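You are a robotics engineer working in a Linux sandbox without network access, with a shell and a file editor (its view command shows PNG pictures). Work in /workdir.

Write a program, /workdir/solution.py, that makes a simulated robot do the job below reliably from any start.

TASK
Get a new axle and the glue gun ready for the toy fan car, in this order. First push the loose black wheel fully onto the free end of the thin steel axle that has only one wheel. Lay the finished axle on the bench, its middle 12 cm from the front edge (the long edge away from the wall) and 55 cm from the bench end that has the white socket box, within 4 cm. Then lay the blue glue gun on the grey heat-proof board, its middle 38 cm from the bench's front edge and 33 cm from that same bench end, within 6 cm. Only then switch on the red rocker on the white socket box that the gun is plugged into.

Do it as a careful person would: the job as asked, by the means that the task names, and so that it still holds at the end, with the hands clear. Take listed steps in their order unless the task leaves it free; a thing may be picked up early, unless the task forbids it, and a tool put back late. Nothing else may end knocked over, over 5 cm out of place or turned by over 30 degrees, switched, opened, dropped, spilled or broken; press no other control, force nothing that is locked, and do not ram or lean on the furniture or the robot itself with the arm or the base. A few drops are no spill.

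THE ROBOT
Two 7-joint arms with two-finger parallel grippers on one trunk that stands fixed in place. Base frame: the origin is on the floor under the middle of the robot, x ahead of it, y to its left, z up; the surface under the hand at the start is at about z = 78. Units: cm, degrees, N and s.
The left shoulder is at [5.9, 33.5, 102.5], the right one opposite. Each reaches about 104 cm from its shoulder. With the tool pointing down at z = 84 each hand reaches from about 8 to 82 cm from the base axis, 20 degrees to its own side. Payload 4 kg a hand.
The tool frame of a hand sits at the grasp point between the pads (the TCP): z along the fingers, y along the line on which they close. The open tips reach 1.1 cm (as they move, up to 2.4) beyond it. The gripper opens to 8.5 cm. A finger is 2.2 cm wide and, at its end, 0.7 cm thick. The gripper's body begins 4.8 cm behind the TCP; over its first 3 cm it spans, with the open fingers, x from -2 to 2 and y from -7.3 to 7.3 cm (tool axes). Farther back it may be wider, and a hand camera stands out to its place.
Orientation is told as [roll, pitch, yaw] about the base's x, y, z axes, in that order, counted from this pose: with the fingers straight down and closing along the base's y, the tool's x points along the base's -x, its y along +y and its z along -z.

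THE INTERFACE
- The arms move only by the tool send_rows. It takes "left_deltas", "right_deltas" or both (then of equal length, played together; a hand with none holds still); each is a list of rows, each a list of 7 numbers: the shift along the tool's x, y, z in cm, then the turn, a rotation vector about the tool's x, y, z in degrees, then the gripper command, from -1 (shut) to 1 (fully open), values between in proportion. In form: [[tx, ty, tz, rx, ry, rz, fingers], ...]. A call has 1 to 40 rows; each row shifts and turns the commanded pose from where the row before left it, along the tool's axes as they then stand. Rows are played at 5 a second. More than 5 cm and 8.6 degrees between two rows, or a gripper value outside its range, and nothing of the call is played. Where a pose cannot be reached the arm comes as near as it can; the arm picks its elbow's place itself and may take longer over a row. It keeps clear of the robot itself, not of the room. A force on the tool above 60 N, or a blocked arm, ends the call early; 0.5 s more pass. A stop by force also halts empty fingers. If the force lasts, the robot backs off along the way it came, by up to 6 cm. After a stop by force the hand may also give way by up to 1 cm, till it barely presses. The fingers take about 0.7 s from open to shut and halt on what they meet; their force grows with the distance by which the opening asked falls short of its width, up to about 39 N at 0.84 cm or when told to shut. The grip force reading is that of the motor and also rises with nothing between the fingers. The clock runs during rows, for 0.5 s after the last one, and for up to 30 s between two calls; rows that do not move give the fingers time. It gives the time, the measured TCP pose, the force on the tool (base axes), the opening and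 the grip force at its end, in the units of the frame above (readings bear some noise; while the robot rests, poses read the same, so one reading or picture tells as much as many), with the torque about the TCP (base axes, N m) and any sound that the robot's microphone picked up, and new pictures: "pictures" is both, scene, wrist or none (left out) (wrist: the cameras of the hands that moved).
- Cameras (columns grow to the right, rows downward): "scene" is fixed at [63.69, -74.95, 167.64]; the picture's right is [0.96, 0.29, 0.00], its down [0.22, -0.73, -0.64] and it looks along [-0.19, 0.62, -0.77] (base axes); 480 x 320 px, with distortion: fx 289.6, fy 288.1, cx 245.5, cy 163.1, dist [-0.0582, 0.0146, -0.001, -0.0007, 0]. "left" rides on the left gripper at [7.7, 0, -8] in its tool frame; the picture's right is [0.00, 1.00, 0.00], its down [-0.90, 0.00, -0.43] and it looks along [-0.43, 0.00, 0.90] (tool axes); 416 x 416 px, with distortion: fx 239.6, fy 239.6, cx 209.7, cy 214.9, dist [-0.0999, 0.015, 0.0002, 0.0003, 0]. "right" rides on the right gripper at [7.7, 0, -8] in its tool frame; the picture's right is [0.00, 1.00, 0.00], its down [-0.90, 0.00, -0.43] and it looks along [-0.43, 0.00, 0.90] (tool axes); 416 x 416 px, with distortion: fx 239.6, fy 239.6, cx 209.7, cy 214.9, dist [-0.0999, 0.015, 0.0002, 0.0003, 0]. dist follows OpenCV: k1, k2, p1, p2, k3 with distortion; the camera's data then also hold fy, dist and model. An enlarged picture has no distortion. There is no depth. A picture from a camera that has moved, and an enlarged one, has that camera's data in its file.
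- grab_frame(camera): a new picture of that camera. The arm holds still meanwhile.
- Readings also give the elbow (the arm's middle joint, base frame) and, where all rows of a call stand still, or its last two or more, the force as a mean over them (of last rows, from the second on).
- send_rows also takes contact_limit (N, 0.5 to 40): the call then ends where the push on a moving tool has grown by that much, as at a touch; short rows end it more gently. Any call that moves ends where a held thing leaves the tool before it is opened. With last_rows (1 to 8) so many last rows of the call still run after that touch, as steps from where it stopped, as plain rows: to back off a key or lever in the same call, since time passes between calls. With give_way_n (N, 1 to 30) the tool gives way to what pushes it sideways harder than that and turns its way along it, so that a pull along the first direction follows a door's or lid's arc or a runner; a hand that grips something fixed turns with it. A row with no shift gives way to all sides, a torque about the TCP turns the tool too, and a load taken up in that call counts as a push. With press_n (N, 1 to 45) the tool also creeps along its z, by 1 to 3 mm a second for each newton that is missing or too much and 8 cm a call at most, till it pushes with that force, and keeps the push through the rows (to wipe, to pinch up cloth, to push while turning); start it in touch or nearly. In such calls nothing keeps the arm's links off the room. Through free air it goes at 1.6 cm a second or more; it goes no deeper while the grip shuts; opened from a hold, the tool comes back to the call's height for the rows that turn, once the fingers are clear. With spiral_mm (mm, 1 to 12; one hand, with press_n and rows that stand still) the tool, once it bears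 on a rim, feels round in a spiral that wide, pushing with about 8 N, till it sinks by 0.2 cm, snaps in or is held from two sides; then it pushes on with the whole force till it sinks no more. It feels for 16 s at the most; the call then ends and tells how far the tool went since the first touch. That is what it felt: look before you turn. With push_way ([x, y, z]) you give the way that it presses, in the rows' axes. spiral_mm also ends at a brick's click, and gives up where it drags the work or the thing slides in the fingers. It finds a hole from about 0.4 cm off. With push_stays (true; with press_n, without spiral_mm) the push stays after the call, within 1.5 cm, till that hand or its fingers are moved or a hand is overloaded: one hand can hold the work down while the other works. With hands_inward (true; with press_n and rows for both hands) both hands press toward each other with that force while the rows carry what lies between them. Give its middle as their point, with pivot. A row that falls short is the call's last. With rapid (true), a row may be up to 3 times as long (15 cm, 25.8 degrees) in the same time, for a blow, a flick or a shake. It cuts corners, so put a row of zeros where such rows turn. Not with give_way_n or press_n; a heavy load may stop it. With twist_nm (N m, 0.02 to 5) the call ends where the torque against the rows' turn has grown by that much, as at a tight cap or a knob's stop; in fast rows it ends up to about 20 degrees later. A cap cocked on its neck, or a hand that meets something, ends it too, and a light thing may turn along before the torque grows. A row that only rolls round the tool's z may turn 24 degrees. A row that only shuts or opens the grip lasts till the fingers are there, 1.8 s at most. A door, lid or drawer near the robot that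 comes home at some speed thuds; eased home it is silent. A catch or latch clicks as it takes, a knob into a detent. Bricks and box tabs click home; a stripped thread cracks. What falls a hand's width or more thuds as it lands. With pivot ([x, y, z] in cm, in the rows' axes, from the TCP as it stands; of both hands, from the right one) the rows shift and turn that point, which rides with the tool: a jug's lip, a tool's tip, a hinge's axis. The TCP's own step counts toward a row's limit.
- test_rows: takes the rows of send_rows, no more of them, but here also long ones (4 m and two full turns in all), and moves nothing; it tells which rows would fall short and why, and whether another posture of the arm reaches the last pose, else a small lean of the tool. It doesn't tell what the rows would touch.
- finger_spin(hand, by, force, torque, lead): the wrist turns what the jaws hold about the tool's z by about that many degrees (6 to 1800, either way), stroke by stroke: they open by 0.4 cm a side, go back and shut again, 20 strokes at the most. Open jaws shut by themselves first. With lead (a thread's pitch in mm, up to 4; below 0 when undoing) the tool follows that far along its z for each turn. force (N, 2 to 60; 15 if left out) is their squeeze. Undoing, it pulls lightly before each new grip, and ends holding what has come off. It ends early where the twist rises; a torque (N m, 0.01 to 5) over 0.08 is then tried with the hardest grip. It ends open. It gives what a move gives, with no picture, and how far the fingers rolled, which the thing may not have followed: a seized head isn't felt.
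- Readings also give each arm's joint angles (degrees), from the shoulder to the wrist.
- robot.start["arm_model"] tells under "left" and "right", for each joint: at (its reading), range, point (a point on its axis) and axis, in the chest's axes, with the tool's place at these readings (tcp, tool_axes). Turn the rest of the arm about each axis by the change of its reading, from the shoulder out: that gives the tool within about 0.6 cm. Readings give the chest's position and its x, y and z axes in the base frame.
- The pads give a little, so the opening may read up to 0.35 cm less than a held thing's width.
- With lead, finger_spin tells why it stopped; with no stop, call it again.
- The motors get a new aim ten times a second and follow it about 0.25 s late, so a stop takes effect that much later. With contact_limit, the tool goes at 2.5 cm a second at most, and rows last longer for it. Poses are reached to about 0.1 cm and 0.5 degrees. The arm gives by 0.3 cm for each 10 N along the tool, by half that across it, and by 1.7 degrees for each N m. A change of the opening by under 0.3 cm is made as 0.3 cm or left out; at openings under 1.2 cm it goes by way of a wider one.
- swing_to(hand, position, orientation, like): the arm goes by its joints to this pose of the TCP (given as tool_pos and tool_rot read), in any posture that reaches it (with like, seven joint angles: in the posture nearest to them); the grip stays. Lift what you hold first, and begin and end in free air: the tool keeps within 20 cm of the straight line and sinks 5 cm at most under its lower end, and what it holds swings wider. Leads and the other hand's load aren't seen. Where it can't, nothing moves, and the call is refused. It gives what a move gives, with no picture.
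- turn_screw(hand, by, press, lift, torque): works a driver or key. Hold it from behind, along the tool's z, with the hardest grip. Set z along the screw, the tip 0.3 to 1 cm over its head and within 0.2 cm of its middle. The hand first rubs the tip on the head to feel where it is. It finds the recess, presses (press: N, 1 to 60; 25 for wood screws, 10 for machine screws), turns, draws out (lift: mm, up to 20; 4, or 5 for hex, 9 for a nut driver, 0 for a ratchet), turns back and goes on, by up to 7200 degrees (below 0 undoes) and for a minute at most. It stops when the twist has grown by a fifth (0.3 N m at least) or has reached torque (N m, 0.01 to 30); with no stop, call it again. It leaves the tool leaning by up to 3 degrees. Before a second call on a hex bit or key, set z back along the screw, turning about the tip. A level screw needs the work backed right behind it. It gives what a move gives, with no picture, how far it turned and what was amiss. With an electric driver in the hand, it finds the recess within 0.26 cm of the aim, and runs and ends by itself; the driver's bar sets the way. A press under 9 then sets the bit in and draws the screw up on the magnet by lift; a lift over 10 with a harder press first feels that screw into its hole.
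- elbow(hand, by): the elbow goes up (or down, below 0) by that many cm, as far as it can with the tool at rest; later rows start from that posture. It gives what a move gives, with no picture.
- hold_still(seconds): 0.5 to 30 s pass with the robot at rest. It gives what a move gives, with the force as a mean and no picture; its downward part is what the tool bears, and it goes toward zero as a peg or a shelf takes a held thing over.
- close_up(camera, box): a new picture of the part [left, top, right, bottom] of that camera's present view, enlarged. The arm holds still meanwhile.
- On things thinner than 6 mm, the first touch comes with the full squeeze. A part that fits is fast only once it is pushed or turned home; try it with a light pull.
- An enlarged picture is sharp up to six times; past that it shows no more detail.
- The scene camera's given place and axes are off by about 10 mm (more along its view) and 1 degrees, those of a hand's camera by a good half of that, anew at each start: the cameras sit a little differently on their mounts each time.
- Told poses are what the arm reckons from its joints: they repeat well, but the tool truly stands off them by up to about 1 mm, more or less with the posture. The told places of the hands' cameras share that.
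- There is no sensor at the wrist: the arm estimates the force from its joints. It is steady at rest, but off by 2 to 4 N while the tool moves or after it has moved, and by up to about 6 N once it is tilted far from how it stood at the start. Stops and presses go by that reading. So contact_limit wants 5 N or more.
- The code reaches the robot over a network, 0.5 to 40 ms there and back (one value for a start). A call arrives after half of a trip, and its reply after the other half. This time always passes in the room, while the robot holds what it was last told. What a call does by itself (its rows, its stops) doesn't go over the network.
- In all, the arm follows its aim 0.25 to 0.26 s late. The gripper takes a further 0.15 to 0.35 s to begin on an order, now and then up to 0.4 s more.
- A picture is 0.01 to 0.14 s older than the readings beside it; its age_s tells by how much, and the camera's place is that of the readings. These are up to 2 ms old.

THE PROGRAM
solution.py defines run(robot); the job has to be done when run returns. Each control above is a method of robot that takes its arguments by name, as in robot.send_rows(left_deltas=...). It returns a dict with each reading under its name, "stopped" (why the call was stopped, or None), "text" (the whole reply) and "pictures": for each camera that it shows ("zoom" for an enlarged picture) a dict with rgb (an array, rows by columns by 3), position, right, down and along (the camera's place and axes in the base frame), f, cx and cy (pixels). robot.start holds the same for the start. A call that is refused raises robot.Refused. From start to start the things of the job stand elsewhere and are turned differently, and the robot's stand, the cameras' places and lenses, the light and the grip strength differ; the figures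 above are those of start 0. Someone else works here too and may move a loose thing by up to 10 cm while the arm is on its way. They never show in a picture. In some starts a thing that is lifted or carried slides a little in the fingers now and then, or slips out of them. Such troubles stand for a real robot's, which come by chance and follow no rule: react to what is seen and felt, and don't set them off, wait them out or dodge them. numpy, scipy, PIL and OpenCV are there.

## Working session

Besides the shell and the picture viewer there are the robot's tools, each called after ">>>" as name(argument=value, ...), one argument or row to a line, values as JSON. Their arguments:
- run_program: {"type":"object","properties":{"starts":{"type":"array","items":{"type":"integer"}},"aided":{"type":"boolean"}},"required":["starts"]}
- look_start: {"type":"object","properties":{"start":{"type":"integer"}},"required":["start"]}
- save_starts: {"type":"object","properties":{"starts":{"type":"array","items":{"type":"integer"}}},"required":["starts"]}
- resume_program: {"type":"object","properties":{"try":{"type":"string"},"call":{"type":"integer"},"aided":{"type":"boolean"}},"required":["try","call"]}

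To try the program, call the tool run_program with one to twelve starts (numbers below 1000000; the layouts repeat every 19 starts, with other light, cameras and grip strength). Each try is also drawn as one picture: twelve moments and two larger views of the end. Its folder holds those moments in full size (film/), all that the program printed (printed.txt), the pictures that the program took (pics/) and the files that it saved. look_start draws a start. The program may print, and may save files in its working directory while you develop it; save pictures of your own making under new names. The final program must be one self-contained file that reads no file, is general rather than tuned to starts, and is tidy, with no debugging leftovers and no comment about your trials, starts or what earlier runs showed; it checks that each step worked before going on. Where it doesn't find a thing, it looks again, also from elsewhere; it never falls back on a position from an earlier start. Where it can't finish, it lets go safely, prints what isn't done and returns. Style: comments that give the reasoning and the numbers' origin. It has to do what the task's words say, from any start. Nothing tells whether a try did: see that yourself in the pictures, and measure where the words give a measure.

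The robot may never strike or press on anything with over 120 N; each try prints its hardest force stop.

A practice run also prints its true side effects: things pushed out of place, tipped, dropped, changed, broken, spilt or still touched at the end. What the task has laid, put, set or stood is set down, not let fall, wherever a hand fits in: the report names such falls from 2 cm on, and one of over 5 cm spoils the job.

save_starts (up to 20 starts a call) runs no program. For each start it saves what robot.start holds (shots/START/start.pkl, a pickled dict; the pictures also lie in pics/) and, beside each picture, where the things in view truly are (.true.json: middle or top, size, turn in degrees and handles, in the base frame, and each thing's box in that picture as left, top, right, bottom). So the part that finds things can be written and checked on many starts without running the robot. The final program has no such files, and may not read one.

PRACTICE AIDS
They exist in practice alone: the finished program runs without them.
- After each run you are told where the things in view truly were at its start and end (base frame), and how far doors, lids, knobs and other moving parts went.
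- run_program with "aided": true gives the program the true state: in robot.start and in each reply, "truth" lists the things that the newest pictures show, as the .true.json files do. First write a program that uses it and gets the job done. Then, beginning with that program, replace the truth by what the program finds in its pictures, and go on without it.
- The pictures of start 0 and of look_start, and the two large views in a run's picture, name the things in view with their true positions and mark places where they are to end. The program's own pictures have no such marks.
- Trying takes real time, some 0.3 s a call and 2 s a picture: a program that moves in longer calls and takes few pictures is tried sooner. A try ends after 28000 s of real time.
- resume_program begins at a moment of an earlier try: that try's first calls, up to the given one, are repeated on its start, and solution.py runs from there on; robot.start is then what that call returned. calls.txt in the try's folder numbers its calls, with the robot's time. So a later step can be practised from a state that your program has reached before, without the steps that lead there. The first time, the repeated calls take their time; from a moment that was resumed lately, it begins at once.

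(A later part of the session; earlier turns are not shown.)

```bash
cd /workdir && cat dev/p5_job.py dev/lib.py dev/show.py; ls runs | tail -30
```

```text
# ---------------------------------------------------------------- the job

def survey(arm):
    """Calibrates the arm's camera over the bench and gives its highest view."""
    for farther in (0, 5):
        pictures = []
        for x, y, z, heading in ((30, 22, 110, 0), (38, 10, 96, 0), (42, 14, 98, 180), (38, 8, 95, 90)):
            arm.move((x + farther, arm.sign * y, z), arm.sign * heading)
            pictures.append(arm.look().picture)
        mount = find_mount(pictures, (40 + farther, arm.sign * 12))
        log('mount', mount)  #DBG
        if mount is not None:
            arm.mount = mount
            break
    return View(pictures[0], arm.mount)


def seek_bench(arm, view):
    for place in ((25, 28, 116), (36, 14, 116), None):
        bench = find_bench(view)
        # The right end is the one with the socket box.
        rocker = bench and find_rocker(view, bench.point(42, 20), 28, 0.15)
        if rocker:
            return bench, rocker[0]
        if place:
            arm.move(place, 0)
            view = arm.look()
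    raise Trouble("the bench's edges or the socket box were not found")


def seek_wheel(arm, bench, with_axle, near):
    """Looks the front half of the bench over for the loose wheel or the one on the axle."""
    for aside in (0, -22, 22, -44):
        arm.move((bench.point(13, 0)[0], np.clip(near[1] + aside, -50, 20), 106), 20 * arm.sign)
        view = arm.look()
        spots = [spot for spot in dark_spots(view, bench) if bench.measure(spot)[0] < 34]
        for spot in sorted(spots, key=lambda spot: np.linalg.norm(spot - near))[:4]:
            wheel = fit_wheel(arm.close_up(view, spot, 8), spot)
            if wheel and wheel.has_axle == with_axle:
                return wheel
    raise Trouble("the axle was not found" if with_axle else "the loose wheel was not found")


def grip_heading(arm, wheel):
    """A lying wheel can be taken from any side; a standing one across its tread, the axle in the camera's view."""
    if wheel.lying:
        return 90 * arm.sign
    return 165 * arm.sign + wrap(bearing(wheel.axis) - 165 * arm.sign)


def pick_wheel(arm, bench, with_axle, near):
    """Takes a wheel by its tread and lifts it clear of the bench."""
    wheel = None
    for _ in range(8):
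        arm.set_gap(WIDEST_GAP)
        wheel = wheel or seek_wheel(arm, bench, with_axle, near)
        near, heading = wheel.centre, grip_heading(arm, wheel)
        arm.move((*near[:2], BENCH_Z + 7), heading)
        # It may have been moved meanwhile, so it is looked at again from just above.
        wheel = fit_wheel(arm.close_up(arm.look(), near + 2 * wheel.has_axle * wheel.axis, 6), near)
        log('wheel', near, wheel and (wheel.centre, wheel.axis, wheel.has_axle))  #DBG
        if wheel is None or wheel.has_axle != with_axle:
            wheel = None
            continue
        if np.linalg.norm(wheel.centre - near) > 1 or abs(wrap(grip_heading(arm, wheel) - heading)) > 8:
            continue
        heading += wrap(grip_heading(arm, wheel) - heading)
        place = np.r_[wheel.centre[:2], BENCH_Z + FINGERTIP + 0.2 if wheel.lying else wheel.centre[2] + 1.3]
        arm.grip = 0.25
        arm.move(place + 3.5 * UP, heading)
        if not arm.move(place, heading, pace=0.5, contact_limit=8):
            arm.set_gap(0)
            if holds_wheel(arm):
                arm.move(place + 2.5 * UP, heading, pace=1)
                if holds_wheel(arm):
                    return
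        log('missed', arm.gap, arm.readings['stopped'])  #DBG
        let_go(arm)
        wheel = None
    raise Trouble("a wheel could not be picked up")


def let_go(arm):
    """Opens just enough to come free, and draws back along the fingers."""
    arm.set_gap(min(max(arm.gap, 3) + 1.8, WIDEST_GAP))
    arm.move(arm.place - 6 * arm.axes[:, 2], lean=arm.lean, pace=1.5)


def assemble(left, right, bench):
    """Ends with the finished axle in the left hand; gives the joint, which knows how it lies there."""
    for _ in range(5):
        try:
            if not holds_wheel(right):
                pick_wheel(right, bench, False, bench.point(10, 45))
                right.move((36, -30, BENCH_Z + 5), -90, pace=3)
            if not holds_wheel(left):
                pick_wheel(left, bench, True, bench.point(10, 35))
                left.move(JOIN_PLACE + 1.5 * UP, 270, pace=3)
            joint = Joint(left, right)
            joint.face_each_other(7)
            truths(left, right)  #DBG
            if joint.measure() and joint.thread() and joint.press_home():
                truths(left, right)  #DBG
                let_go(right)
                right.park()
                return joint
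            truths(left, right)  #DBG
            joint.step((0, 0, -3), pace=0.3)
        except Lost:
            raise Trouble("dropped")
    raise Trouble("the wheel could not be pushed on")


def lay_axle(arm, bench, centre, along):
    """Sets the axle down level; `centre` is the held wheel's middle and `along` the axle's way, in the hand."""
    axes = tool_axes(270)
    axes = turn(swing_between(axes @ along, way(270))) @ axes
    heading, lean = heading_and_lean(axes, 270)
    place = bench.point(*AXLE_GOAL) + WHEEL_RADIUS * UP - axes @ (centre + AXLE_LENGTH / 2 * along)
    arm.move(place + 1.8 * UP, heading, lean, pace=2)
    arm.move(place - 0.3 * UP, heading, lean, pace=0.15, contact_limit=5)
    log('laid', arm.place - place, arm.readings['stopped'])  #DBG
    let_go(arm)


def see_axle(arm, near):
    """The two wheels of the finished axle near a place, or None."""
    view = arm.close_up(arm.look(), near, 7)
    first = fit_wheel(view, near + WHEEL_RADIUS * UP - AXLE_LENGTH / 2 * way(arm.heading))
    if not (first and first.has_axle):
        return None
    second = fit_wheel(view, first.centre + AXLE_LENGTH * first.axis)
    return second and (first, second)


def seek_gun(arm, bench):
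    for from_front, from_end in ((45, 62), (30, 45), (45, 80), (45, 40), (25, 75)):
        arm.move(bench.point(from_front, from_end) + 28 * UP, -10, (0, -15, 0))
        gun = find_gun(arm.look(), bench.point(from_front + 5, from_end), 28)
        if gun:
            return gun
    raise Trouble("the glue gun was not found")


def gun_grip(arm, gun):
    """(place, heading, lean) for the handle below the trigger, leaning out no more than the reach needs."""
    handle = np.r_[gun.point(GUN_GRASP)[:2], BENCH_Z + 1.3]
    heading = -130 + (gun.angle + 90 + 130 + 90) % 180 - 90
    outward = unit((handle - SHOULDER * (1, arm.sign, 1)) * (1, 1, 0))
    for degrees in range(40):
        lean = degrees * np.cross(outward, UP)
        axes = tool_axes(heading, lean)
        # The lowest corner of the half-open fingertips stays 2 mm over the bench.
        place = handle - 1.1 * axes[:, 2]
        place[2] = BENCH_Z + 0.2 + 2.9 * abs(axes[2, 1]) + 1.1 * abs(axes[2, 0]) - 2.2 * axes[2, 2]
        if arm.reaches(place, axes):
            return place, heading, lean
    raise Trouble("the glue gun lies out of reach")


def holds_gun(arm):
    return 2.0 < arm.gap < 3.4


def pick_gun(arm, bench):
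    """Takes the gun by its handle; gives it as it lay."""
    gun = None
    for _ in range(8):
        arm.set_gap(WIDEST_GAP)
        gun = gun or seek_gun(arm, bench)
        place, heading, lean = gun_grip(arm, gun)
        fingers = tool_axes(heading, lean)[:, 2]
        arm.move(place - 11 * fingers, heading, lean)
        before, gun = gun, find_gun(arm.look(), gun.middle, 12)
        log('gun', before.middle, before.angle, gun and (gun.middle, gun.angle, gun.side), heading, lean)  #DBG
        if gun is None or np.linalg.norm(gun.middle - before.middle) > 1.5 or abs(wrap(gun.angle - before.angle)) > 8:
            continue
        place, near_heading, lean = gun_grip(arm, gun)
        heading += (near_heading - heading + 90) % 180 - 90
        arm.move(place - 4 * fingers, heading, lean)
        still = find_gun(arm.look(), gun.middle, 3)
        if still is None or np.linalg.norm(still.point(GUN_GRASP) - gun.point(GUN_GRASP)) > 1.2:
            log('gun moved?', still and still.middle)  #DBG
        arm.set_gap(4.6)
        if not arm.move(place, heading, lean, pace=0.5, contact_limit=10):
            arm.set_gap(0)
            if holds_gun(arm):
                return gun
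        log('missed gun', arm.gap, arm.readings['stopped'])  #DBG
        let_go(arm)
        gun = None
    raise Trouble("the glue gun could not be picked up")


def gun_rest(arm, bench, gun, rocker):
    """(place, heading, lean) of the hand that lays the gun flat at its goal, with the least turn."""
    handle = np.r_[gun.point(GUN_GRASP)[:2], BENCH_Z + 1.3]
    in_hand = arm.to_own(handle)
    # The flat pads have turned the handle's sides parallel to them: level pads make a level gun.
    closing = arm.axes[:, 1]
    levelled = turn(swing_between(closing, unit(closing * (1, 1, 0)))) @ arm.axes
    goal = bench.point(*GUN_GOAL)
    nearer = unit((SHOULDER * (1, arm.sign, 1) - goal) * (1, 1, 0))
    choices = [(by, shift) for by in range(-180, 181, 10) for shift in (0, 1, 2)]
    for by, shift in sorted(choices, key=lambda choice: abs(choice[0]) + 25 * choice[1]):
        laid = Gun(goal + shift * nearer + 1.3 * UP, gun.angle + by, gun.side)
        axes = turn(by * UP) @ levelled
        place = laid.point(GUN_GRASP) - axes @ in_hand
        heading, lean = heading_and_lean(axes, arm.heading + by)
        # The socket box reaches 4.5 cm to either side of its rocker.
        clear = bench.measure(laid.point(GUN_EXTREMES))[1].min() > bench.measure(rocker)[1] + 6
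        if clear and -290 < heading < 0 and arm.reaches(place + 4 * UP, axes):
            log('rest', by, shift, heading, lean)  #DBG
            return place, heading, lean
    raise Trouble("the gun's goal is out of reach")


def move_gun(arm, bench, rocker):
    goal = bench.point(*GUN_GOAL)
    for _ in range(5):
        gun = pick_gun(arm, bench)
        place, heading, lean = gun_rest(arm, bench, gun, rocker)
        # Low, but over the tray of glue sticks. It is turned only near the board, away from taller things.
        lifted = arm.place + 4.5 * UP - 1.5 * unit(arm.place * (1, 1, 0))
        legs = ((lifted, arm.heading, arm.lean, 1), ((lifted + place + 4 * UP) / 2, arm.heading, arm.lean / 2, 2),
                (place + 4 * UP, heading, lean, 2))
        for leg in legs:
            if holds_gun(arm):
                arm.move(*leg)
        if holds_gun(arm):
            arm.move(place - 1.5 * UP, heading, lean, pace=0.3, contact_limit=6)
        log('gun set', arm.place - place, arm.gap, arm.readings['stopped'])  #DBG
        let_go(arm)
        arm.set_gap(WIDEST_GAP)
        arm.move(arm.place - 8 * arm.axes[:, 2] - 5 * unit(arm.place * (1, 1, 0)), lean=arm.lean)
        gun = find_gun(arm.look(), goal, 10)
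        log('gun lies', gun and gun.middle - goal)  #DBG
        if gun and np.linalg.norm((gun.middle - goal)[:2]) < 4:
            return
    raise Trouble("the glue gun could not be laid on the board")


def see_rocker(arm, bench, near):
    """(middle, way to the raised half), from the bench's front, where the rocker shows its flank."""
    arm.set_gap(WIDEST_GAP)
    for back in (2, 5, -1):
        arm.move(near - back * bench.inward + 12 * UP, bearing(bench.inward))
        view = arm.look()
        rough = find_rocker(view, near, 12, 0.1)
        rocker = rough and find_rocker(arm.close_up(view, rough[0], 4), rough[0], 3.4, 0.03)
        if rocker:
            return rocker
    raise Trouble("the red rocker was not found")


def switch_on(arm, bench, near):
    """Presses the raised half down with the shut fingertips; then the other half must stand up."""
    middle, on_side = see_rocker(arm, bench, near)
    for force in (10, 16, 24):
        arm.set_gap(0)
        over = middle + 1.0 * on_side + FINGERTIP * UP
        arm.move(over + 2.5 * UP, bearing(on_side) % 180)
        arm.move(over - 1.2 * UP, pace=0.15, contact_limit=force)
        log('pressed', arm.place, middle, on_side, [l for l in arm.readings['text'].split('\n') if 'heard' in l])  #DBG
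        arm.move(over + 4 * UP, pace=1.5)
        middle, raised = see_rocker(arm, bench, middle)
        if raised @ on_side < 0:
            return
    raise Trouble("the rocker did not switch")


def run(robot):
    readings = dict(robot.start)
    left, right = Arm(robot, "left", readings), Arm(robot, "right", readings)
    try:
        for arm in (right, left):
            arm.swing(PARK * (1, arm.sign, 1), 30 * arm.sign, READY_JOINTS)
        bench, rocker = seek_bench(left, survey(left))
        log('bench', bench.corner, bearing(bench.inward), rocker)  #DBG
        left.park()
        survey(right)
        joint = assemble(left, right, bench)
        lay_axle(left, bench, joint.centre, unit(joint.tip - joint.centre))
        left.set_gap(WIDEST_GAP)
        wheels = see_axle(left, bench.point(*AXLE_GOAL))
        log('axle', wheels and ([w.centre for w in wheels], np.linalg.norm(wheels[0].centre - wheels[1].centre)))  #DBG
        left.park()
        move_gun(right, bench, rocker)
        right.park()
        switch_on(left, bench, rocker)
        left.park()
    except Trouble as trouble:
        print("Not done:", trouble)
import pickle,glob,time,sys,json
exec(''.join(open(f).read() for f in sorted(glob.glob('/workdir/dev/p[0-9]_*.py'))))
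np.set_printoptions(precision=2,suppress=True,linewidth=180)
def shot(s):
    d=pickle.load(open(f'/workdir/shots/{s}/start.pkl','rb')); T={}
    for c in ('scene','left','right'):
        for t in json.load(open(f'/workdir/shots/{s}/pics/000_{c}.true.json'))['things']: T.setdefault(t['name'],t)
    return d,T
def offset(s):
    return (np.array(shot(s%19)[1]['red socket switch']['centre'])-[64.4,25,81.3])*[1,1,0]
def load(d):
    D=pickle.load(open(d+'/data.pkl','rb'))
    if isinstance(D,list):
        L=D; D={}
        for p in L:
            D[p['tag']]=p; n=0
            while f"{p['tag']}.{n}" in D: n+=1
            D[f"{p['tag']}.{n}"]=p
    return D
def montage(ims,cols,sc=1,gam=1):
    H=max(i.shape[0] for i in ims);W=max(i.shape[1] for i in ims); o=[]
    for i in ims:
        c=np.zeros((H,W,3),np.uint8); c[:i.shape[0],:i.shape[1]]=i if i.ndim==3 else i[...,None]; o.append(c)
    while len(o)%cols:o.append(o[0]*0)
    m=np.vstack([np.hstack(o[i:i+cols]) for i in range(0,len(o),cols)])[...,::-1]
    cv2.imwrite('/workdir/dev/v.png',cv2.resize(((m/255.)**gam*255).astype('uint8'),None,fx=sc,fy=sc,interpolation=cv2.INTER_AREA))
import pickle,sys,cv2,numpy as np,glob
tags=sys.argv[1].split(','); sc=float(sys.argv[2]); gam=float(sys.argv[3])
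rows=[]
for d in sys.argv[4:]:
    D=pickle.load(open(d+'/data.pkl','rb')); r=[]
    if isinstance(D,list):
        L=D; D={}
        for p in L:
            D[p['tag']]=p; n=0
            while f"{p['tag']}.{n}" in D: n+=1
            D[f"{p['tag']}.{n}"]=p
    for t in tags:
        im=D[t]['rgb'][...,::-1] if t in D else np.zeros((416,416,3),np.uint8)
        c=np.zeros((416,416,3),np.uint8); c[:im.shape[0],:im.shape[1]]=im[:416,:416]
        c=((c/255.)**gam*255).astype('uint8'); c=cv2.resize(c,None,fx=sc,fy=sc,interpolation=cv2.INTER_AREA)
        cv2.putText(c,d.split('/')[-1]+' '+t,(3,12),0,0.42,(0,255,255),1); r.append(c)
    rows.append(np.hstack(r))
cv2.imwrite('dev/v.png',np.vstack(rows))
002_start0
003_start0
004_start0
005_start0
006_start0
007_start0
008_start0
009_start0
010_start0
011_start0
012_start0
012_start13
012_start3
012_start5
012_start9
013_start0
013_start13
013_start17
015_start0
015_start3
016_start0
016_start3
```

```bash
cd /workdir && grep -v ' pic ' runs/016_start0/log.txt | grep -v 'step' | cut -c1-220 | head -120; ls runs/016_start0; cat shots/0/pics/000_scene.true.json | head -c 3000
```

```text
  24.7 mount [ 0.18 -0.09 -0.18 -0.22  0.37 -0.36]
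  24.7 bench [21.09 40.32 78.  ] -0.5 [64.39 25.03 81.6 ]
  50.3 mount [-0.01  0.03  0.38 -0.24  0.27 -0.67]
  62.3 wheel [29.04 -6.93 78.5 ] (([29.09, -6.88, 78.5 ]), ([0., 0., 1.]), False)
  78.5 wheel [31.82  5.12 79.8 ] (([31.72,  5.09, 79.8 ]), ([1., 0., 0.]), True)
 105.8   TRUE big wheel set [-3.04 -0.    0.48] yaw -179.0 tilt 70 hand lean [-22.1    0.04   0.  ] [ 52.  32.  28. 122. -66.  38. -62.]
 105.8   TRUE big pull-off wheel [-0.1  -0.09  1.79] yaw -92.0 tilt 68 hand lean [68.2  -0.19  0.  ] [-55.  72. -60. 129. -28.  21. 132.]
 108.6 seen: hole [-0.1  -0.09  2.45] tip [-7.38  0.    1.27] centre [-0.98 -0.01  1.3 ]
 142.8 touched: hole [ 0.19 -0.13  2.45] tip [-5.85  0.02  0.34] off [ 0.66 -0.53 -0.  ] centre [ 0.52  0.02 -0.27] way [-1.  -0.   0.1]
 155.1    rub [ 0.03 -0.02] [-0.03 -0.02  0.01] 4.0
 158.1    rub [ 0.05 -0.03] [-0.03 -0.01  0.01] 4.0
 161.0    rub [ 0.06 -0.04] [-0.06 -0.01  0.  ] 3.4
 164.0    rub [ 0.08 -0.05] [-0.06 -0.01  0.  ] 3.8
 166.9    rub [ 0.09 -0.05] [ 0.02 -0.01  0.03] 3.8
 169.9    rub [ 0.11 -0.06] [ 0.02 -0.    0.04] 3.9
 172.8    rub [ 0.13 -0.07] [ 0.08 -0.04  0.01] 5.0
 175.8    rub [ 0.14 -0.08] [ 0.04 -0.04  0.01] 3.4
 178.7    rub [ 0.16 -0.09] [-0.01  0.08  0.02] 5.0
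 181.7    rub [ 0.17 -0.1 ] [-0.01  0.03  0.02] 4.1
 184.6    rub [ 0.19 -0.11] [-0.09  0.1   0.02] 4.7
 187.6    rub [ 0.2  -0.12] [-0.1   0.08  0.03] 3.7
 188.9   TRUE big wheel set [-3.04  0.01  0.47] yaw -179.0 tilt 70 hand lean [-21.9   -0.14   0.  ] [ 52.  32.  28. 122. -66.  37. -62.]
 188.9   TRUE big pull-off wheel [-0.07 -0.04  1.31] yaw -94.0 tilt 73 hand lean [73.3  -0.08  0.  ] [-47.  88. -64. 129. -24.   7. 131.]
 194.0   TRUE big wheel set [-3.02  0.01  0.5 ] yaw -179.0 tilt 70 hand lean [-21.9   -0.14   0.  ] [ 52.  32.  28. 122. -66.  37. -62.]
 194.0   TRUE big pull-off wheel [-0.15 -0.05  1.35] yaw -92.0 tilt 68 hand lean [68.4   0.05 -0.  ] [-55.  72. -60. 129. -26.  22. 130.]
 197.0 seen: hole [ 0.15 -0.12  2.45] tip [-7.39 -0.01  1.22] centre [-0.99 -0.01  1.3 ]
 232.6 touched: hole [ 0.16 -0.11  2.45] tip [-5.87  0.01  0.3 ] off [ 0.88 -0.57 -0.  ] centre [ 0.51  0.02 -0.27] way [-1.   -0.    0.09]
 244.9    rub [ 0.03 -0.02] [-0.04 -0.05  0.  ] 3.5
 247.8    rub [ 0.05 -0.03] [-0.03 -0.04 -0.01] 3.5
 250.8    rub [ 0.06 -0.04] [-0.04 -0.03 -0.01] 3.7
 253.8    rub [ 0.08 -0.05] [-0.03 -0.02 -0.01] 2.1
 256.7    rub [ 0.09 -0.05] [ 0.   -0.09 -0.01] 3.4
 259.6    rub [ 0.11 -0.06] [-0.03  0.03  0.  ] 3.2
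 262.6    rub [ 0.13 -0.07] [-0.03  0.02 -0.  ] 2.4
 265.5    rub [ 0.14 -0.08] [-0.03  0.02 -0.01] 3.1
 268.5    rub [ 0.16 -0.09] [-0.02  0.1   0.01] 3.0
 271.4    rub [ 0.17 -0.1 ] [-0.05  0.12  0.  ] 2.1
 274.4    rub [ 0.19 -0.11] [-0.02  0.14  0.  ] 3.6
 277.3    rub [ 0.2  -0.12] [-0.13  0.08 -0.  ] 3.6
 278.4   TRUE big wheel set [-2.99  0.08  0.43] yaw -179.0 tilt 69 hand lean [-22.    -0.14   0.  ] [ 52.  32.  28. 122. -66.  37. -62.]
 278.4   TRUE big pull-off wheel [-0.08 -0.01  1.38] yaw -94.0 tilt 73 hand lean [73.4  -0.26  0.  ] [-47.  87. -64. 129. -30.   7. 136.]
 283.5   TRUE big wheel set [-3.05  0.    0.44] yaw -179.0 tilt 69 hand lean [-21.9   -0.04   0.  ] [ 52.  32.  28. 122. -66.  37. -62.]
 283.5   TRUE big pull-off wheel [-0.14 -0.07  1.38] yaw -93.0 tilt 68 hand lean [68.2   0.14 -0.  ] [-55.  72. -60. 129. -27.  22. 131.]
 286.6 seen: hole [ 0.13 -0.15  2.45] tip [-7.39 -0.02  1.21] centre [-0.99 -0.01  1.3 ]
 322.1 touched: hole [ 0.2  -0.14  2.45] tip [-5.87 -0.01  0.29] off [ 0.86 -0.57 -0.  ] centre [ 0.5   0.02 -0.27] way [-1.   -0.    0.09]
 334.4    rub [ 0.03 -0.02] [ 0.06 -0.03 -0.  ] 3.3
 337.4    rub [ 0.05 -0.03] [ 0.06 -0.06  0.01] 3.3
 340.3    rub [ 0.06 -0.04] [ 0.04 -0.08 -0.01] 2.8
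 343.2    rub [ 0.08 -0.05] [ 0.06 -0.09 -0.01] 2.9
 346.2    rub [ 0.09 -0.05] [ 0.05 -0.05 -0.01] 1.4
 349.1    rub [ 0.11 -0.06] [ 0.06 -0.09 -0.  ] 3.1
 352.1    rub [ 0.13 -0.07] [0.07 0.05 0.02] 2.7
 355.0    rub [ 0.14 -0.08] [0.06 0.04 0.02] 3.3
 358.0    rub [ 0.16 -0.09] [0.05 0.06 0.01] 3.2
 360.9    rub [ 0.17 -0.1 ] [0.01 0.13 0.01] 2.0
 363.9    rub [ 0.19 -0.11] [-0.03  0.12  0.01] 2.8
 366.8    rub [ 0.2  -0.12] [-0.07  0.15  0.01] 2.9
 368.0   TRUE big wheel set [-3.05  0.07  0.44] yaw -179.0 tilt 69 hand lean [-22.    -0.14   0.  ] [ 52.  32.  28. 122. -66.  37. -62.]
 368.0   TRUE big pull-off wheel [-0.09 -0.11  1.34] yaw -93.0 tilt 73 hand lean [73.2  -0.42  0.  ] [-47.  88. -65. 130. -24.   6. 130.]
 373.0   TRUE big wheel set [-3.05  0.02  0.43] yaw -179.0 tilt 69 hand lean [-22.   -0.1   0. ] [ 52.  32.  28. 122. -66.  37. -62.]
 373.0   TRUE big pull-off wheel [-0.13 -0.08  1.34] yaw -94.0 tilt 67 hand lean [67.8   0.34 -0.  ] [-55.  71. -59. 129. -28.  22. 131.]
 375.9 seen: hole [ 0.15 -0.12  2.45] tip [-7.41 -0.    1.12] centre [-1.01 -0.01  1.3 ]
 411.5 touched: hole [ 0.16 -0.09  2.45] tip [-5.84  0.02  0.18] off [ 0.93 -0.56 -0.  ] centre [ 0.54  0.02 -0.32] way [-1.   -0.    0.08]
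 427.3    rub [ 0.03 -0.02] [-0.02 -0.   -0.01] 3.3
 430.2    rub [ 0.05 -0.03] [-0.02 -0.01 -0.03] 3.1
 433.1    rub [ 0.06 -0.04] [ 0.01  0.03 -0.19] -1.2
 434.5   TRUE big wheel set [-3.01  0.    0.37] yaw -179.0 tilt 69 hand lean [-21.9    0.18   0.  ] [ 53.  32.  30. 122. -66.  39. -62.]
 434.5   TRUE big pull-off wheel [-0.11 -0.08  1.37] yaw -92.0 tilt 72 hand lean [72.5  -0.87  0.  ] [-47.  87. -65. 130. -26.   5. 133.]
 439.6   TRUE big wheel set [-3.06  0.04  0.47] yaw -179.0 tilt 69 hand lean [-22.     0.18   0.  ] [ 53.  32.  30. 122. -66.  39. -62.]
 439.6   TRUE big pull-off wheel [-0.16 -0.05  1.33] yaw -93.0 tilt 68 hand lean [68.3  -0.11  0.  ] [-55.  72. -60. 129. -27.  21. 131.]
 442.4 seen: hole [ 0.17 -0.11  2.45] tip [-7.39  0.01  1.18] centre [-0.99 -0.01  1.3 ]
 476.6 touched: hole [ 0.19 -0.12  2.45] tip [-5.84  0.02  0.24] off [ 0.98 -0.52 -0.  ] centre [ 0.54  0.02 -0.31] way [-1.    0.    0.09]
 493.6    rub [ 0.03 -0.02] [-0.01  0.03  0.03] 4.3
 496.6    rub [ 0.05 -0.03] [-0.03  0.03  0.03] 4.9
 499.6    rub [ 0.06 -0.04] [-0.02  0.03  0.03] 4.6
 502.5    rub [ 0.08 -0.05] [-0.05  0.04  0.01] 4.3
 505.4    rub [ 0.09 -0.05] [-0.05  0.03  0.  ] 5.0
 508.4    rub [ 0.11 -0.06] [-0.06  0.04  0.01] 4.7
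 511.3    rub [ 0.13 -0.07] [-0.05  0.05  0.01] 4.9
 514.3    rub [ 0.14 -0.08] [-0.01  0.09  0.02] 4.3
 517.2    rub [ 0.16 -0.09] [-0.02  0.12  0.01] 4.0
 520.2    rub [ 0.17 -0.1 ] [-0.01  0.13  0.01] 4.5
 523.1    rub [ 0.19 -0.11] [-0.    0.13  0.02] 4.4
 526.1    rub [ 0.2  -0.12] [-0.12  0.16  0.02] 5.1
 527.4   TRUE big wheel set [-3.02  0.07  0.4 ] yaw -179.0 tilt 69 hand lean [-21.9   0.1   0. ] [ 53.  32.  30. 122. -66.  38. -62.]
 527.4   TRUE big pull-off wheel [-0.16 -0.1   1.35] yaw -94.0 tilt 72 hand lean [72.7  -0.48  0.  ] [-47.  87. -65. 130. -24.   6. 129.]
calls.txt
data.pkl
film
film.png
log.txt
pics
printed.txt
solution.py
{"time_s": 0.0, "things": [{"name": "big wheel set", "centre": [34.8, 5.0, 79.8], "size": [3.6, 3.6, 6.9], "yaw": -90.0, "tilt": 90, "foot_top_z": [78.0, 81.6], "box": [225, 143, 241, 151]}, {"name": "bench front strip", "top": [34.0, -35.0, 78.0], "size": [144.0, 24.0], "yaw": -90.0}, {"name": "hot glue gun", "centre": [75.0, -30.2, 79.3], "size": [14.0, 15.0, 2.8], "yaw": -39.0, "tilt": 0, "foot_top_z": [77.9, 80.8], "box": [289, 226, 326, 280]}, {"name": "grey heat-proof board", "top": [59.0, 7.0, 78.0], "size": [32.0, 20.0], "yaw": -90.0}, {"name": "red socket switch", "centre": [64.4, 25.0, 81.3], "handles": [[64.4, 24.1, 81.9], [64.4, 26.1, 81.5]], "moves": "turns", "axis": [1.0, 0.0, 0.0], "pivot": [64.4, 25.0, 81.2], "now": -11.0, "shut_open": [-11.0, 11.0], "box": [310, 126, 315, 132]}, {"name": "lolly stick offcut", "centre": [52.5, 18.0, 78.1], "size": [3.5, 1.0, 0.2], "yaw": -40.0, "tilt": 0, "foot_top_z": [78.0, 78.2]}, {"name": "offcut tin", "centre": [53.5, 31.0, 79.4], "size": [10.0, 7.5, 2.8], "yaw": -84.0, "tilt": 0, "foot_top_z": [78.0, 80.8], "box": [281, 109, 299, 128]}, {"name": "lolly stick offcut", "centre":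 [54.5, 29.5, 78.2], "size": [2.5, 1.0, 0.2], "yaw": -120.0, "tilt": 0, "foot_top_z": [78.1, 78.3]}, {"name": "big pull-off wheel", "centre": [29.0, -7.0, 78.5], "size": [3.6, 3.6, 1.0], "yaw": -90.0, "tilt": 0, "foot_top_z": [78.0, 79.0], "box": [207, 165, 215, 172]}, {"name": "lolly stick offcut", "centre": [52.2, 33.0, 78.2], "size": [3.1, 1.0, 0.2], "yaw": -70.0, "tilt": 0, "foot_top_z": [78.1, 78.3]}, {"name": "lolly stick offcut", "centre": [55.0, 32.5, 78.2], "size": [2.1, 1.0, 0.2], "yaw": -85.0, "tilt": 0, "foot_top_z": [78.1, 78.3]}, {"name": "glue gun plug", "centre": [72.0, 24.3, 82.4], "size": [3.6, 5.0, 4.3], "yaw": 0.0, "tilt": 0, "foot_top_z": [80.3, 84.6], "box": [326, 125, 334, 134]}]}
```

```bash
cd /workdir && grep -v ' pic ' runs/016_start3/log.txt | cut -c1-200 | head -120
```

```text
  23.5 mount [-0.12  0.18  0.74  0.09 -0.45  0.16]
  23.5 bench [25.67 44.92 78.  ] 0.5 [69.32 30.06 81.6 ]
  49.1 mount [-0.02 -0.36  1.22 -0.33 -0.42  0.35]
  60.6 wheel [33.96 -1.94 78.5 ] (([33.95, -1.95, 78.5 ]), ([0., 0., 1.]), False)
  77.2 wheel [36.81  9.95 79.8 ] (([36.76,  9.98, 79.8 ]), ([1.  , 0.01, 0.  ]), True)
 104.3   TRUE big wheel set [-2.98  0.05  0.87] yaw -180.0 tilt 70 hand lean [-21.7   0.1   0. ] [ 60.  34.  40. 122. -70.  44. -59.]
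 104.3   TRUE big pull-off wheel [-0.16  0.11  2.  ] yaw -91.0 tilt 68 hand lean [68.5  -0.07  0.  ] [-55.  72. -60. 129. -27.  21. 131.]
 107.2    step [-1.21  0.52  0.84] off [ 1.25 -0.56  2.16] push 0.2 [-0.07 -0.65  0.24]
 107.2 seen: hole [-0.15  0.06  2.45] tip [-7.02 -0.02  1.34] centre [-0.62  0.01  1.3 ]
 109.1    step [ 1.35 -0.1   0.96] off [ 0.02 -0.54  1.23] push 0.9 [ 0.33 -1.15  0.94]
 110.4    step [0.   0.   0.12] off [-0.02 -0.56  1.11] push -0.2 [-0.21  0.2  -0.24]
 111.7    step [-0.01 -0.    0.12] off [-0.02 -0.57  0.93] push -0.4 [ 0.04  0.3  -0.44]
 113.0    step [-0.01 -0.01  0.12] off [ 0.03 -0.54  0.81] push -0.5 [-0.19  0.5  -0.46]
 114.4    step [0.01 0.   0.12] off [-0.   -0.51  0.75] push -0.8 [-0.07  0.8  -0.83]
 115.7    step [-0.    0.01  0.12] off [ 0.04 -0.6   0.58] push -0.4 [ 0.1   0.7  -0.41]
 117.0    step [ 0.01 -0.02  0.12] off [ 0.   -0.58  0.49] push -0.4 [ 0.05  0.75 -0.4 ]
 118.3    step [ 0.   -0.01  0.12] off [-0.03 -0.57  0.37] push -0.5 [ 0.17  0.65 -0.5 ]
 119.6    step [-0.01 -0.01  0.12] off [-0.05 -0.55  0.27] push -0.5 [-0.    0.65 -0.54]
 121.0    step [-0.01 -0.    0.12] off [ 0.01 -0.53  0.13] push -0.5 [ 0.08  0.6  -0.46]
 122.3    step [0.   0.01 0.12] off [-0.05 -0.6   0.02] push -0.2 [ 0.03  0.8  -0.17]
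 123.6    step [-0.01 -0.01  0.12] off [-0.01 -0.56 -0.12] push -0.2 [ 0.15  0.65 -0.16]
 124.9    step [-0.   -0.    0.12] off [ 0.02 -0.56 -0.25] push -0.0 [ 0.04  0.6  -0.02]
 126.2    step [ 0.01 -0.    0.12] off [ 0.02 -0.56 -0.34] push 0.2 [0.18 0.5  0.2 ]
 127.5    step [ 0.01 -0.    0.12] off [ 0.06 -0.53 -0.48] push 0.3 [-0.14  0.5   0.33]
 128.9    step [0.02 0.01 0.12] off [ 0.01 -0.59 -0.57] push 0.2 [-0.02  0.4   0.22]
 130.2    step [ 0.   -0.01  0.12] off [-0.02 -0.57 -0.58] push 1.5 [0.66 0.15 1.51]
 131.5    step [-0.   -0.    0.12] off [ 0.01 -0.6  -0.58] push 2.8 [ 0.38 -0.42  2.81]
 131.5 touched: hole [-0.16  0.08  2.45] tip [-6.44 -0.03  0.99] off [ 0.37 -0.64 -0.  ] centre [-0.04 -0.01  0.66] way [-1.   -0.    0.05]
 133.1    step [ 0.   0.  -0.9] off [ 0.39 -0.61  0.65] push -1.5 [-0.19  1.01 -1.54]
 135.3    step [-0.03  0.06  0.6 ] off [0.   0.   0.22] push -0.4 [-0.3   1.6  -0.42]
 136.7    step [0.   0.   0.12] off [-0.01 -0.01  0.1 ] push -0.0 [-0.02  0.05 -0.05]
 138.0    step [-0.   -0.    0.12] off [ 0.01  0.03 -0.01] push 0.7 [0.23 0.15 0.66]
 139.3    step [0.   0.01 0.12] off [-0.    0.02 -0.  ] push 2.6 [0.04 0.1  2.58]
 142.2    rub [ 0.03 -0.02] [0.   0.02 0.  ] 2.7
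 145.1    rub [ 0.05 -0.03] [0.   0.02 0.  ] 2.7
 148.1    rub [ 0.06 -0.04] [ 0.02 -0.03  0.01] 1.2
 151.0    rub [ 0.08 -0.05] [0.03 0.06 0.02] 2.6
 153.9    rub [ 0.09 -0.05] [0.04 0.06 0.  ] 2.1
 156.8    rub [ 0.11 -0.06] [ 0.08  0.04 -0.  ] 2.7
 159.7    rub [ 0.13 -0.07] [0.04 0.09 0.01] 3.6
 162.7    rub [ 0.14 -0.08] [0.07 0.09 0.  ] 2.5
 165.6    rub [ 0.16 -0.09] [ 0.14  0.03 -0.  ] 3.6
 168.5    rub [ 0.17 -0.1 ] [ 0.03 -0.01 -0.17] 1.5
 170.0    step [-0.21  0.13  0.  ] off [ 0.05 -0.06 -0.2 ] push 0.2 [ 0.19 -2.75  0.24]
 171.7    step [0.  0.  0.4] off [ 0.06 -0.01 -0.38] push 1.8 [-0.33 -3.46  1.79]
 173.4    step [0.  0.  0.4] off [ 0.03 -0.04 -0.41] push 5.8 [-0.12 -1.87  5.75]
 175.2    step [0.  0.  0.4] off [ 0.07 -0.03 -0.37] push 10.2 [-0.48 -2.7  10.21]
 176.9    step [0.  0.  0.4] off [ 0.08 -0.01 -0.41] push 14.2 [-0.99 -1.4  14.25]
 178.6    ! right ['heard: snap']
 178.6    step [0.  0.  0.4] off [ 0.05 -0.04 -0.53] push 17.4 [ 0.33 -2.74 17.44]
 180.3    step [0.  0.  0.4] off [ 0.07 -0.02 -0.51] push 21.3 [ 0.66 -2.9  21.29]
 182.0    step [0.  0.  0.4] off [ 0.04 -0.06 -0.5 ] push 26.2 [ 0.29 -1.98 26.2 ]
 184.2    step [ 0.   0.  -0.6] off [ 0.06 -0.05 -0.5 ] push 19.7 [ 0.42 -2.48 19.74]
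 186.3    step [ 0.   0.  -0.6] off [ 0.02 -0.03 -0.52] push 13.5 [ 0.56 -2.   13.46]
 188.4    step [ 0.   0.  -0.6] off [ 0.07 -0.01 -0.52] push 7.4 [-0.27 -2.02  7.44]
 190.5    step [ 0.   0.  -0.6] off [ 0.05 -0.05 -0.51] push 0.3 [-1.07 -1.95  0.26]
 192.4    step [ 0.    0.   -0.42] off [ 0.04 -0.01 -0.51] push -5.1 [-1.88 -2.44 -5.12]
 194.2    step [0.  0.  0.4] off [ 0.04 -0.05 -0.51] push 0.2 [ 0.7  -2.    0.17]
 194.2   TRUE big wheel set [-2.95  0.02  0.97] yaw -180.0 tilt 70 hand lean [-21.8  -0.    0. ] [ 60.  34.  39. 122. -70.  44. -59.]
 194.2   TRUE big pull-off wheel [-0.18  0.08  2.01] yaw -90.0 tilt 70 hand lean [70.9  -0.25  0.  ] [-47.  85. -64. 130. -24.   6. 129.]
 208.1    ! left ["stopped in row 15 (left hand): the force on the tool changed by as much as was asked; the commanded pose now lies on the row's line, as far along as the tool got"]
 208.1 laid [0.02 0.04 0.19] stopped in row 15 (left hand): the force on the tool changed by as much as was asked; the commanded pose now lies on the row's line, as far along as the tool got
 212.4 axle ([([38.15, -6.74, 79.8 ]), ([ 38.2, -13.1,  79.8])], 6.364012254480714)
 235.5 gun [ 77.17 -19.52  79.6 ] 179.635512280039 (([ 76.98, -19.61,  79.6 ]), 179.9039981987418, 1) -90.364487719961 [ 1.25 -7.9   0.  ]
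 242.3 rest -60 0 -149.9711330537189 [ 0.66 -1.14  0.  ]
 254.3    ! right ["stopped in row 17 (right hand): the force on the tool changed by as much as was asked; the commanded pose now lies on the row's line, as far along as the tool got"]
 254.3 gun set [0.07 0.14 0.04] 2.53 stopped in row 17 (right hand): the force on the tool changed by as much as was asked; the commanded pose now lies on the row's line, as far along as the tool got
 260.1 gun lies [0.25 0.02 1.6 ]
 282.0    ! left ['heard: click', "stopped in row 20 (left hand): the force on the tool changed by as much as was asked; the commanded pose now lies on the row's line, as far along as the tool got"]
 282.0 pressed [69.36 28.9  84.04] [69.4 30.  81.6] [-0. -1. -0.] ['heard: click']
```

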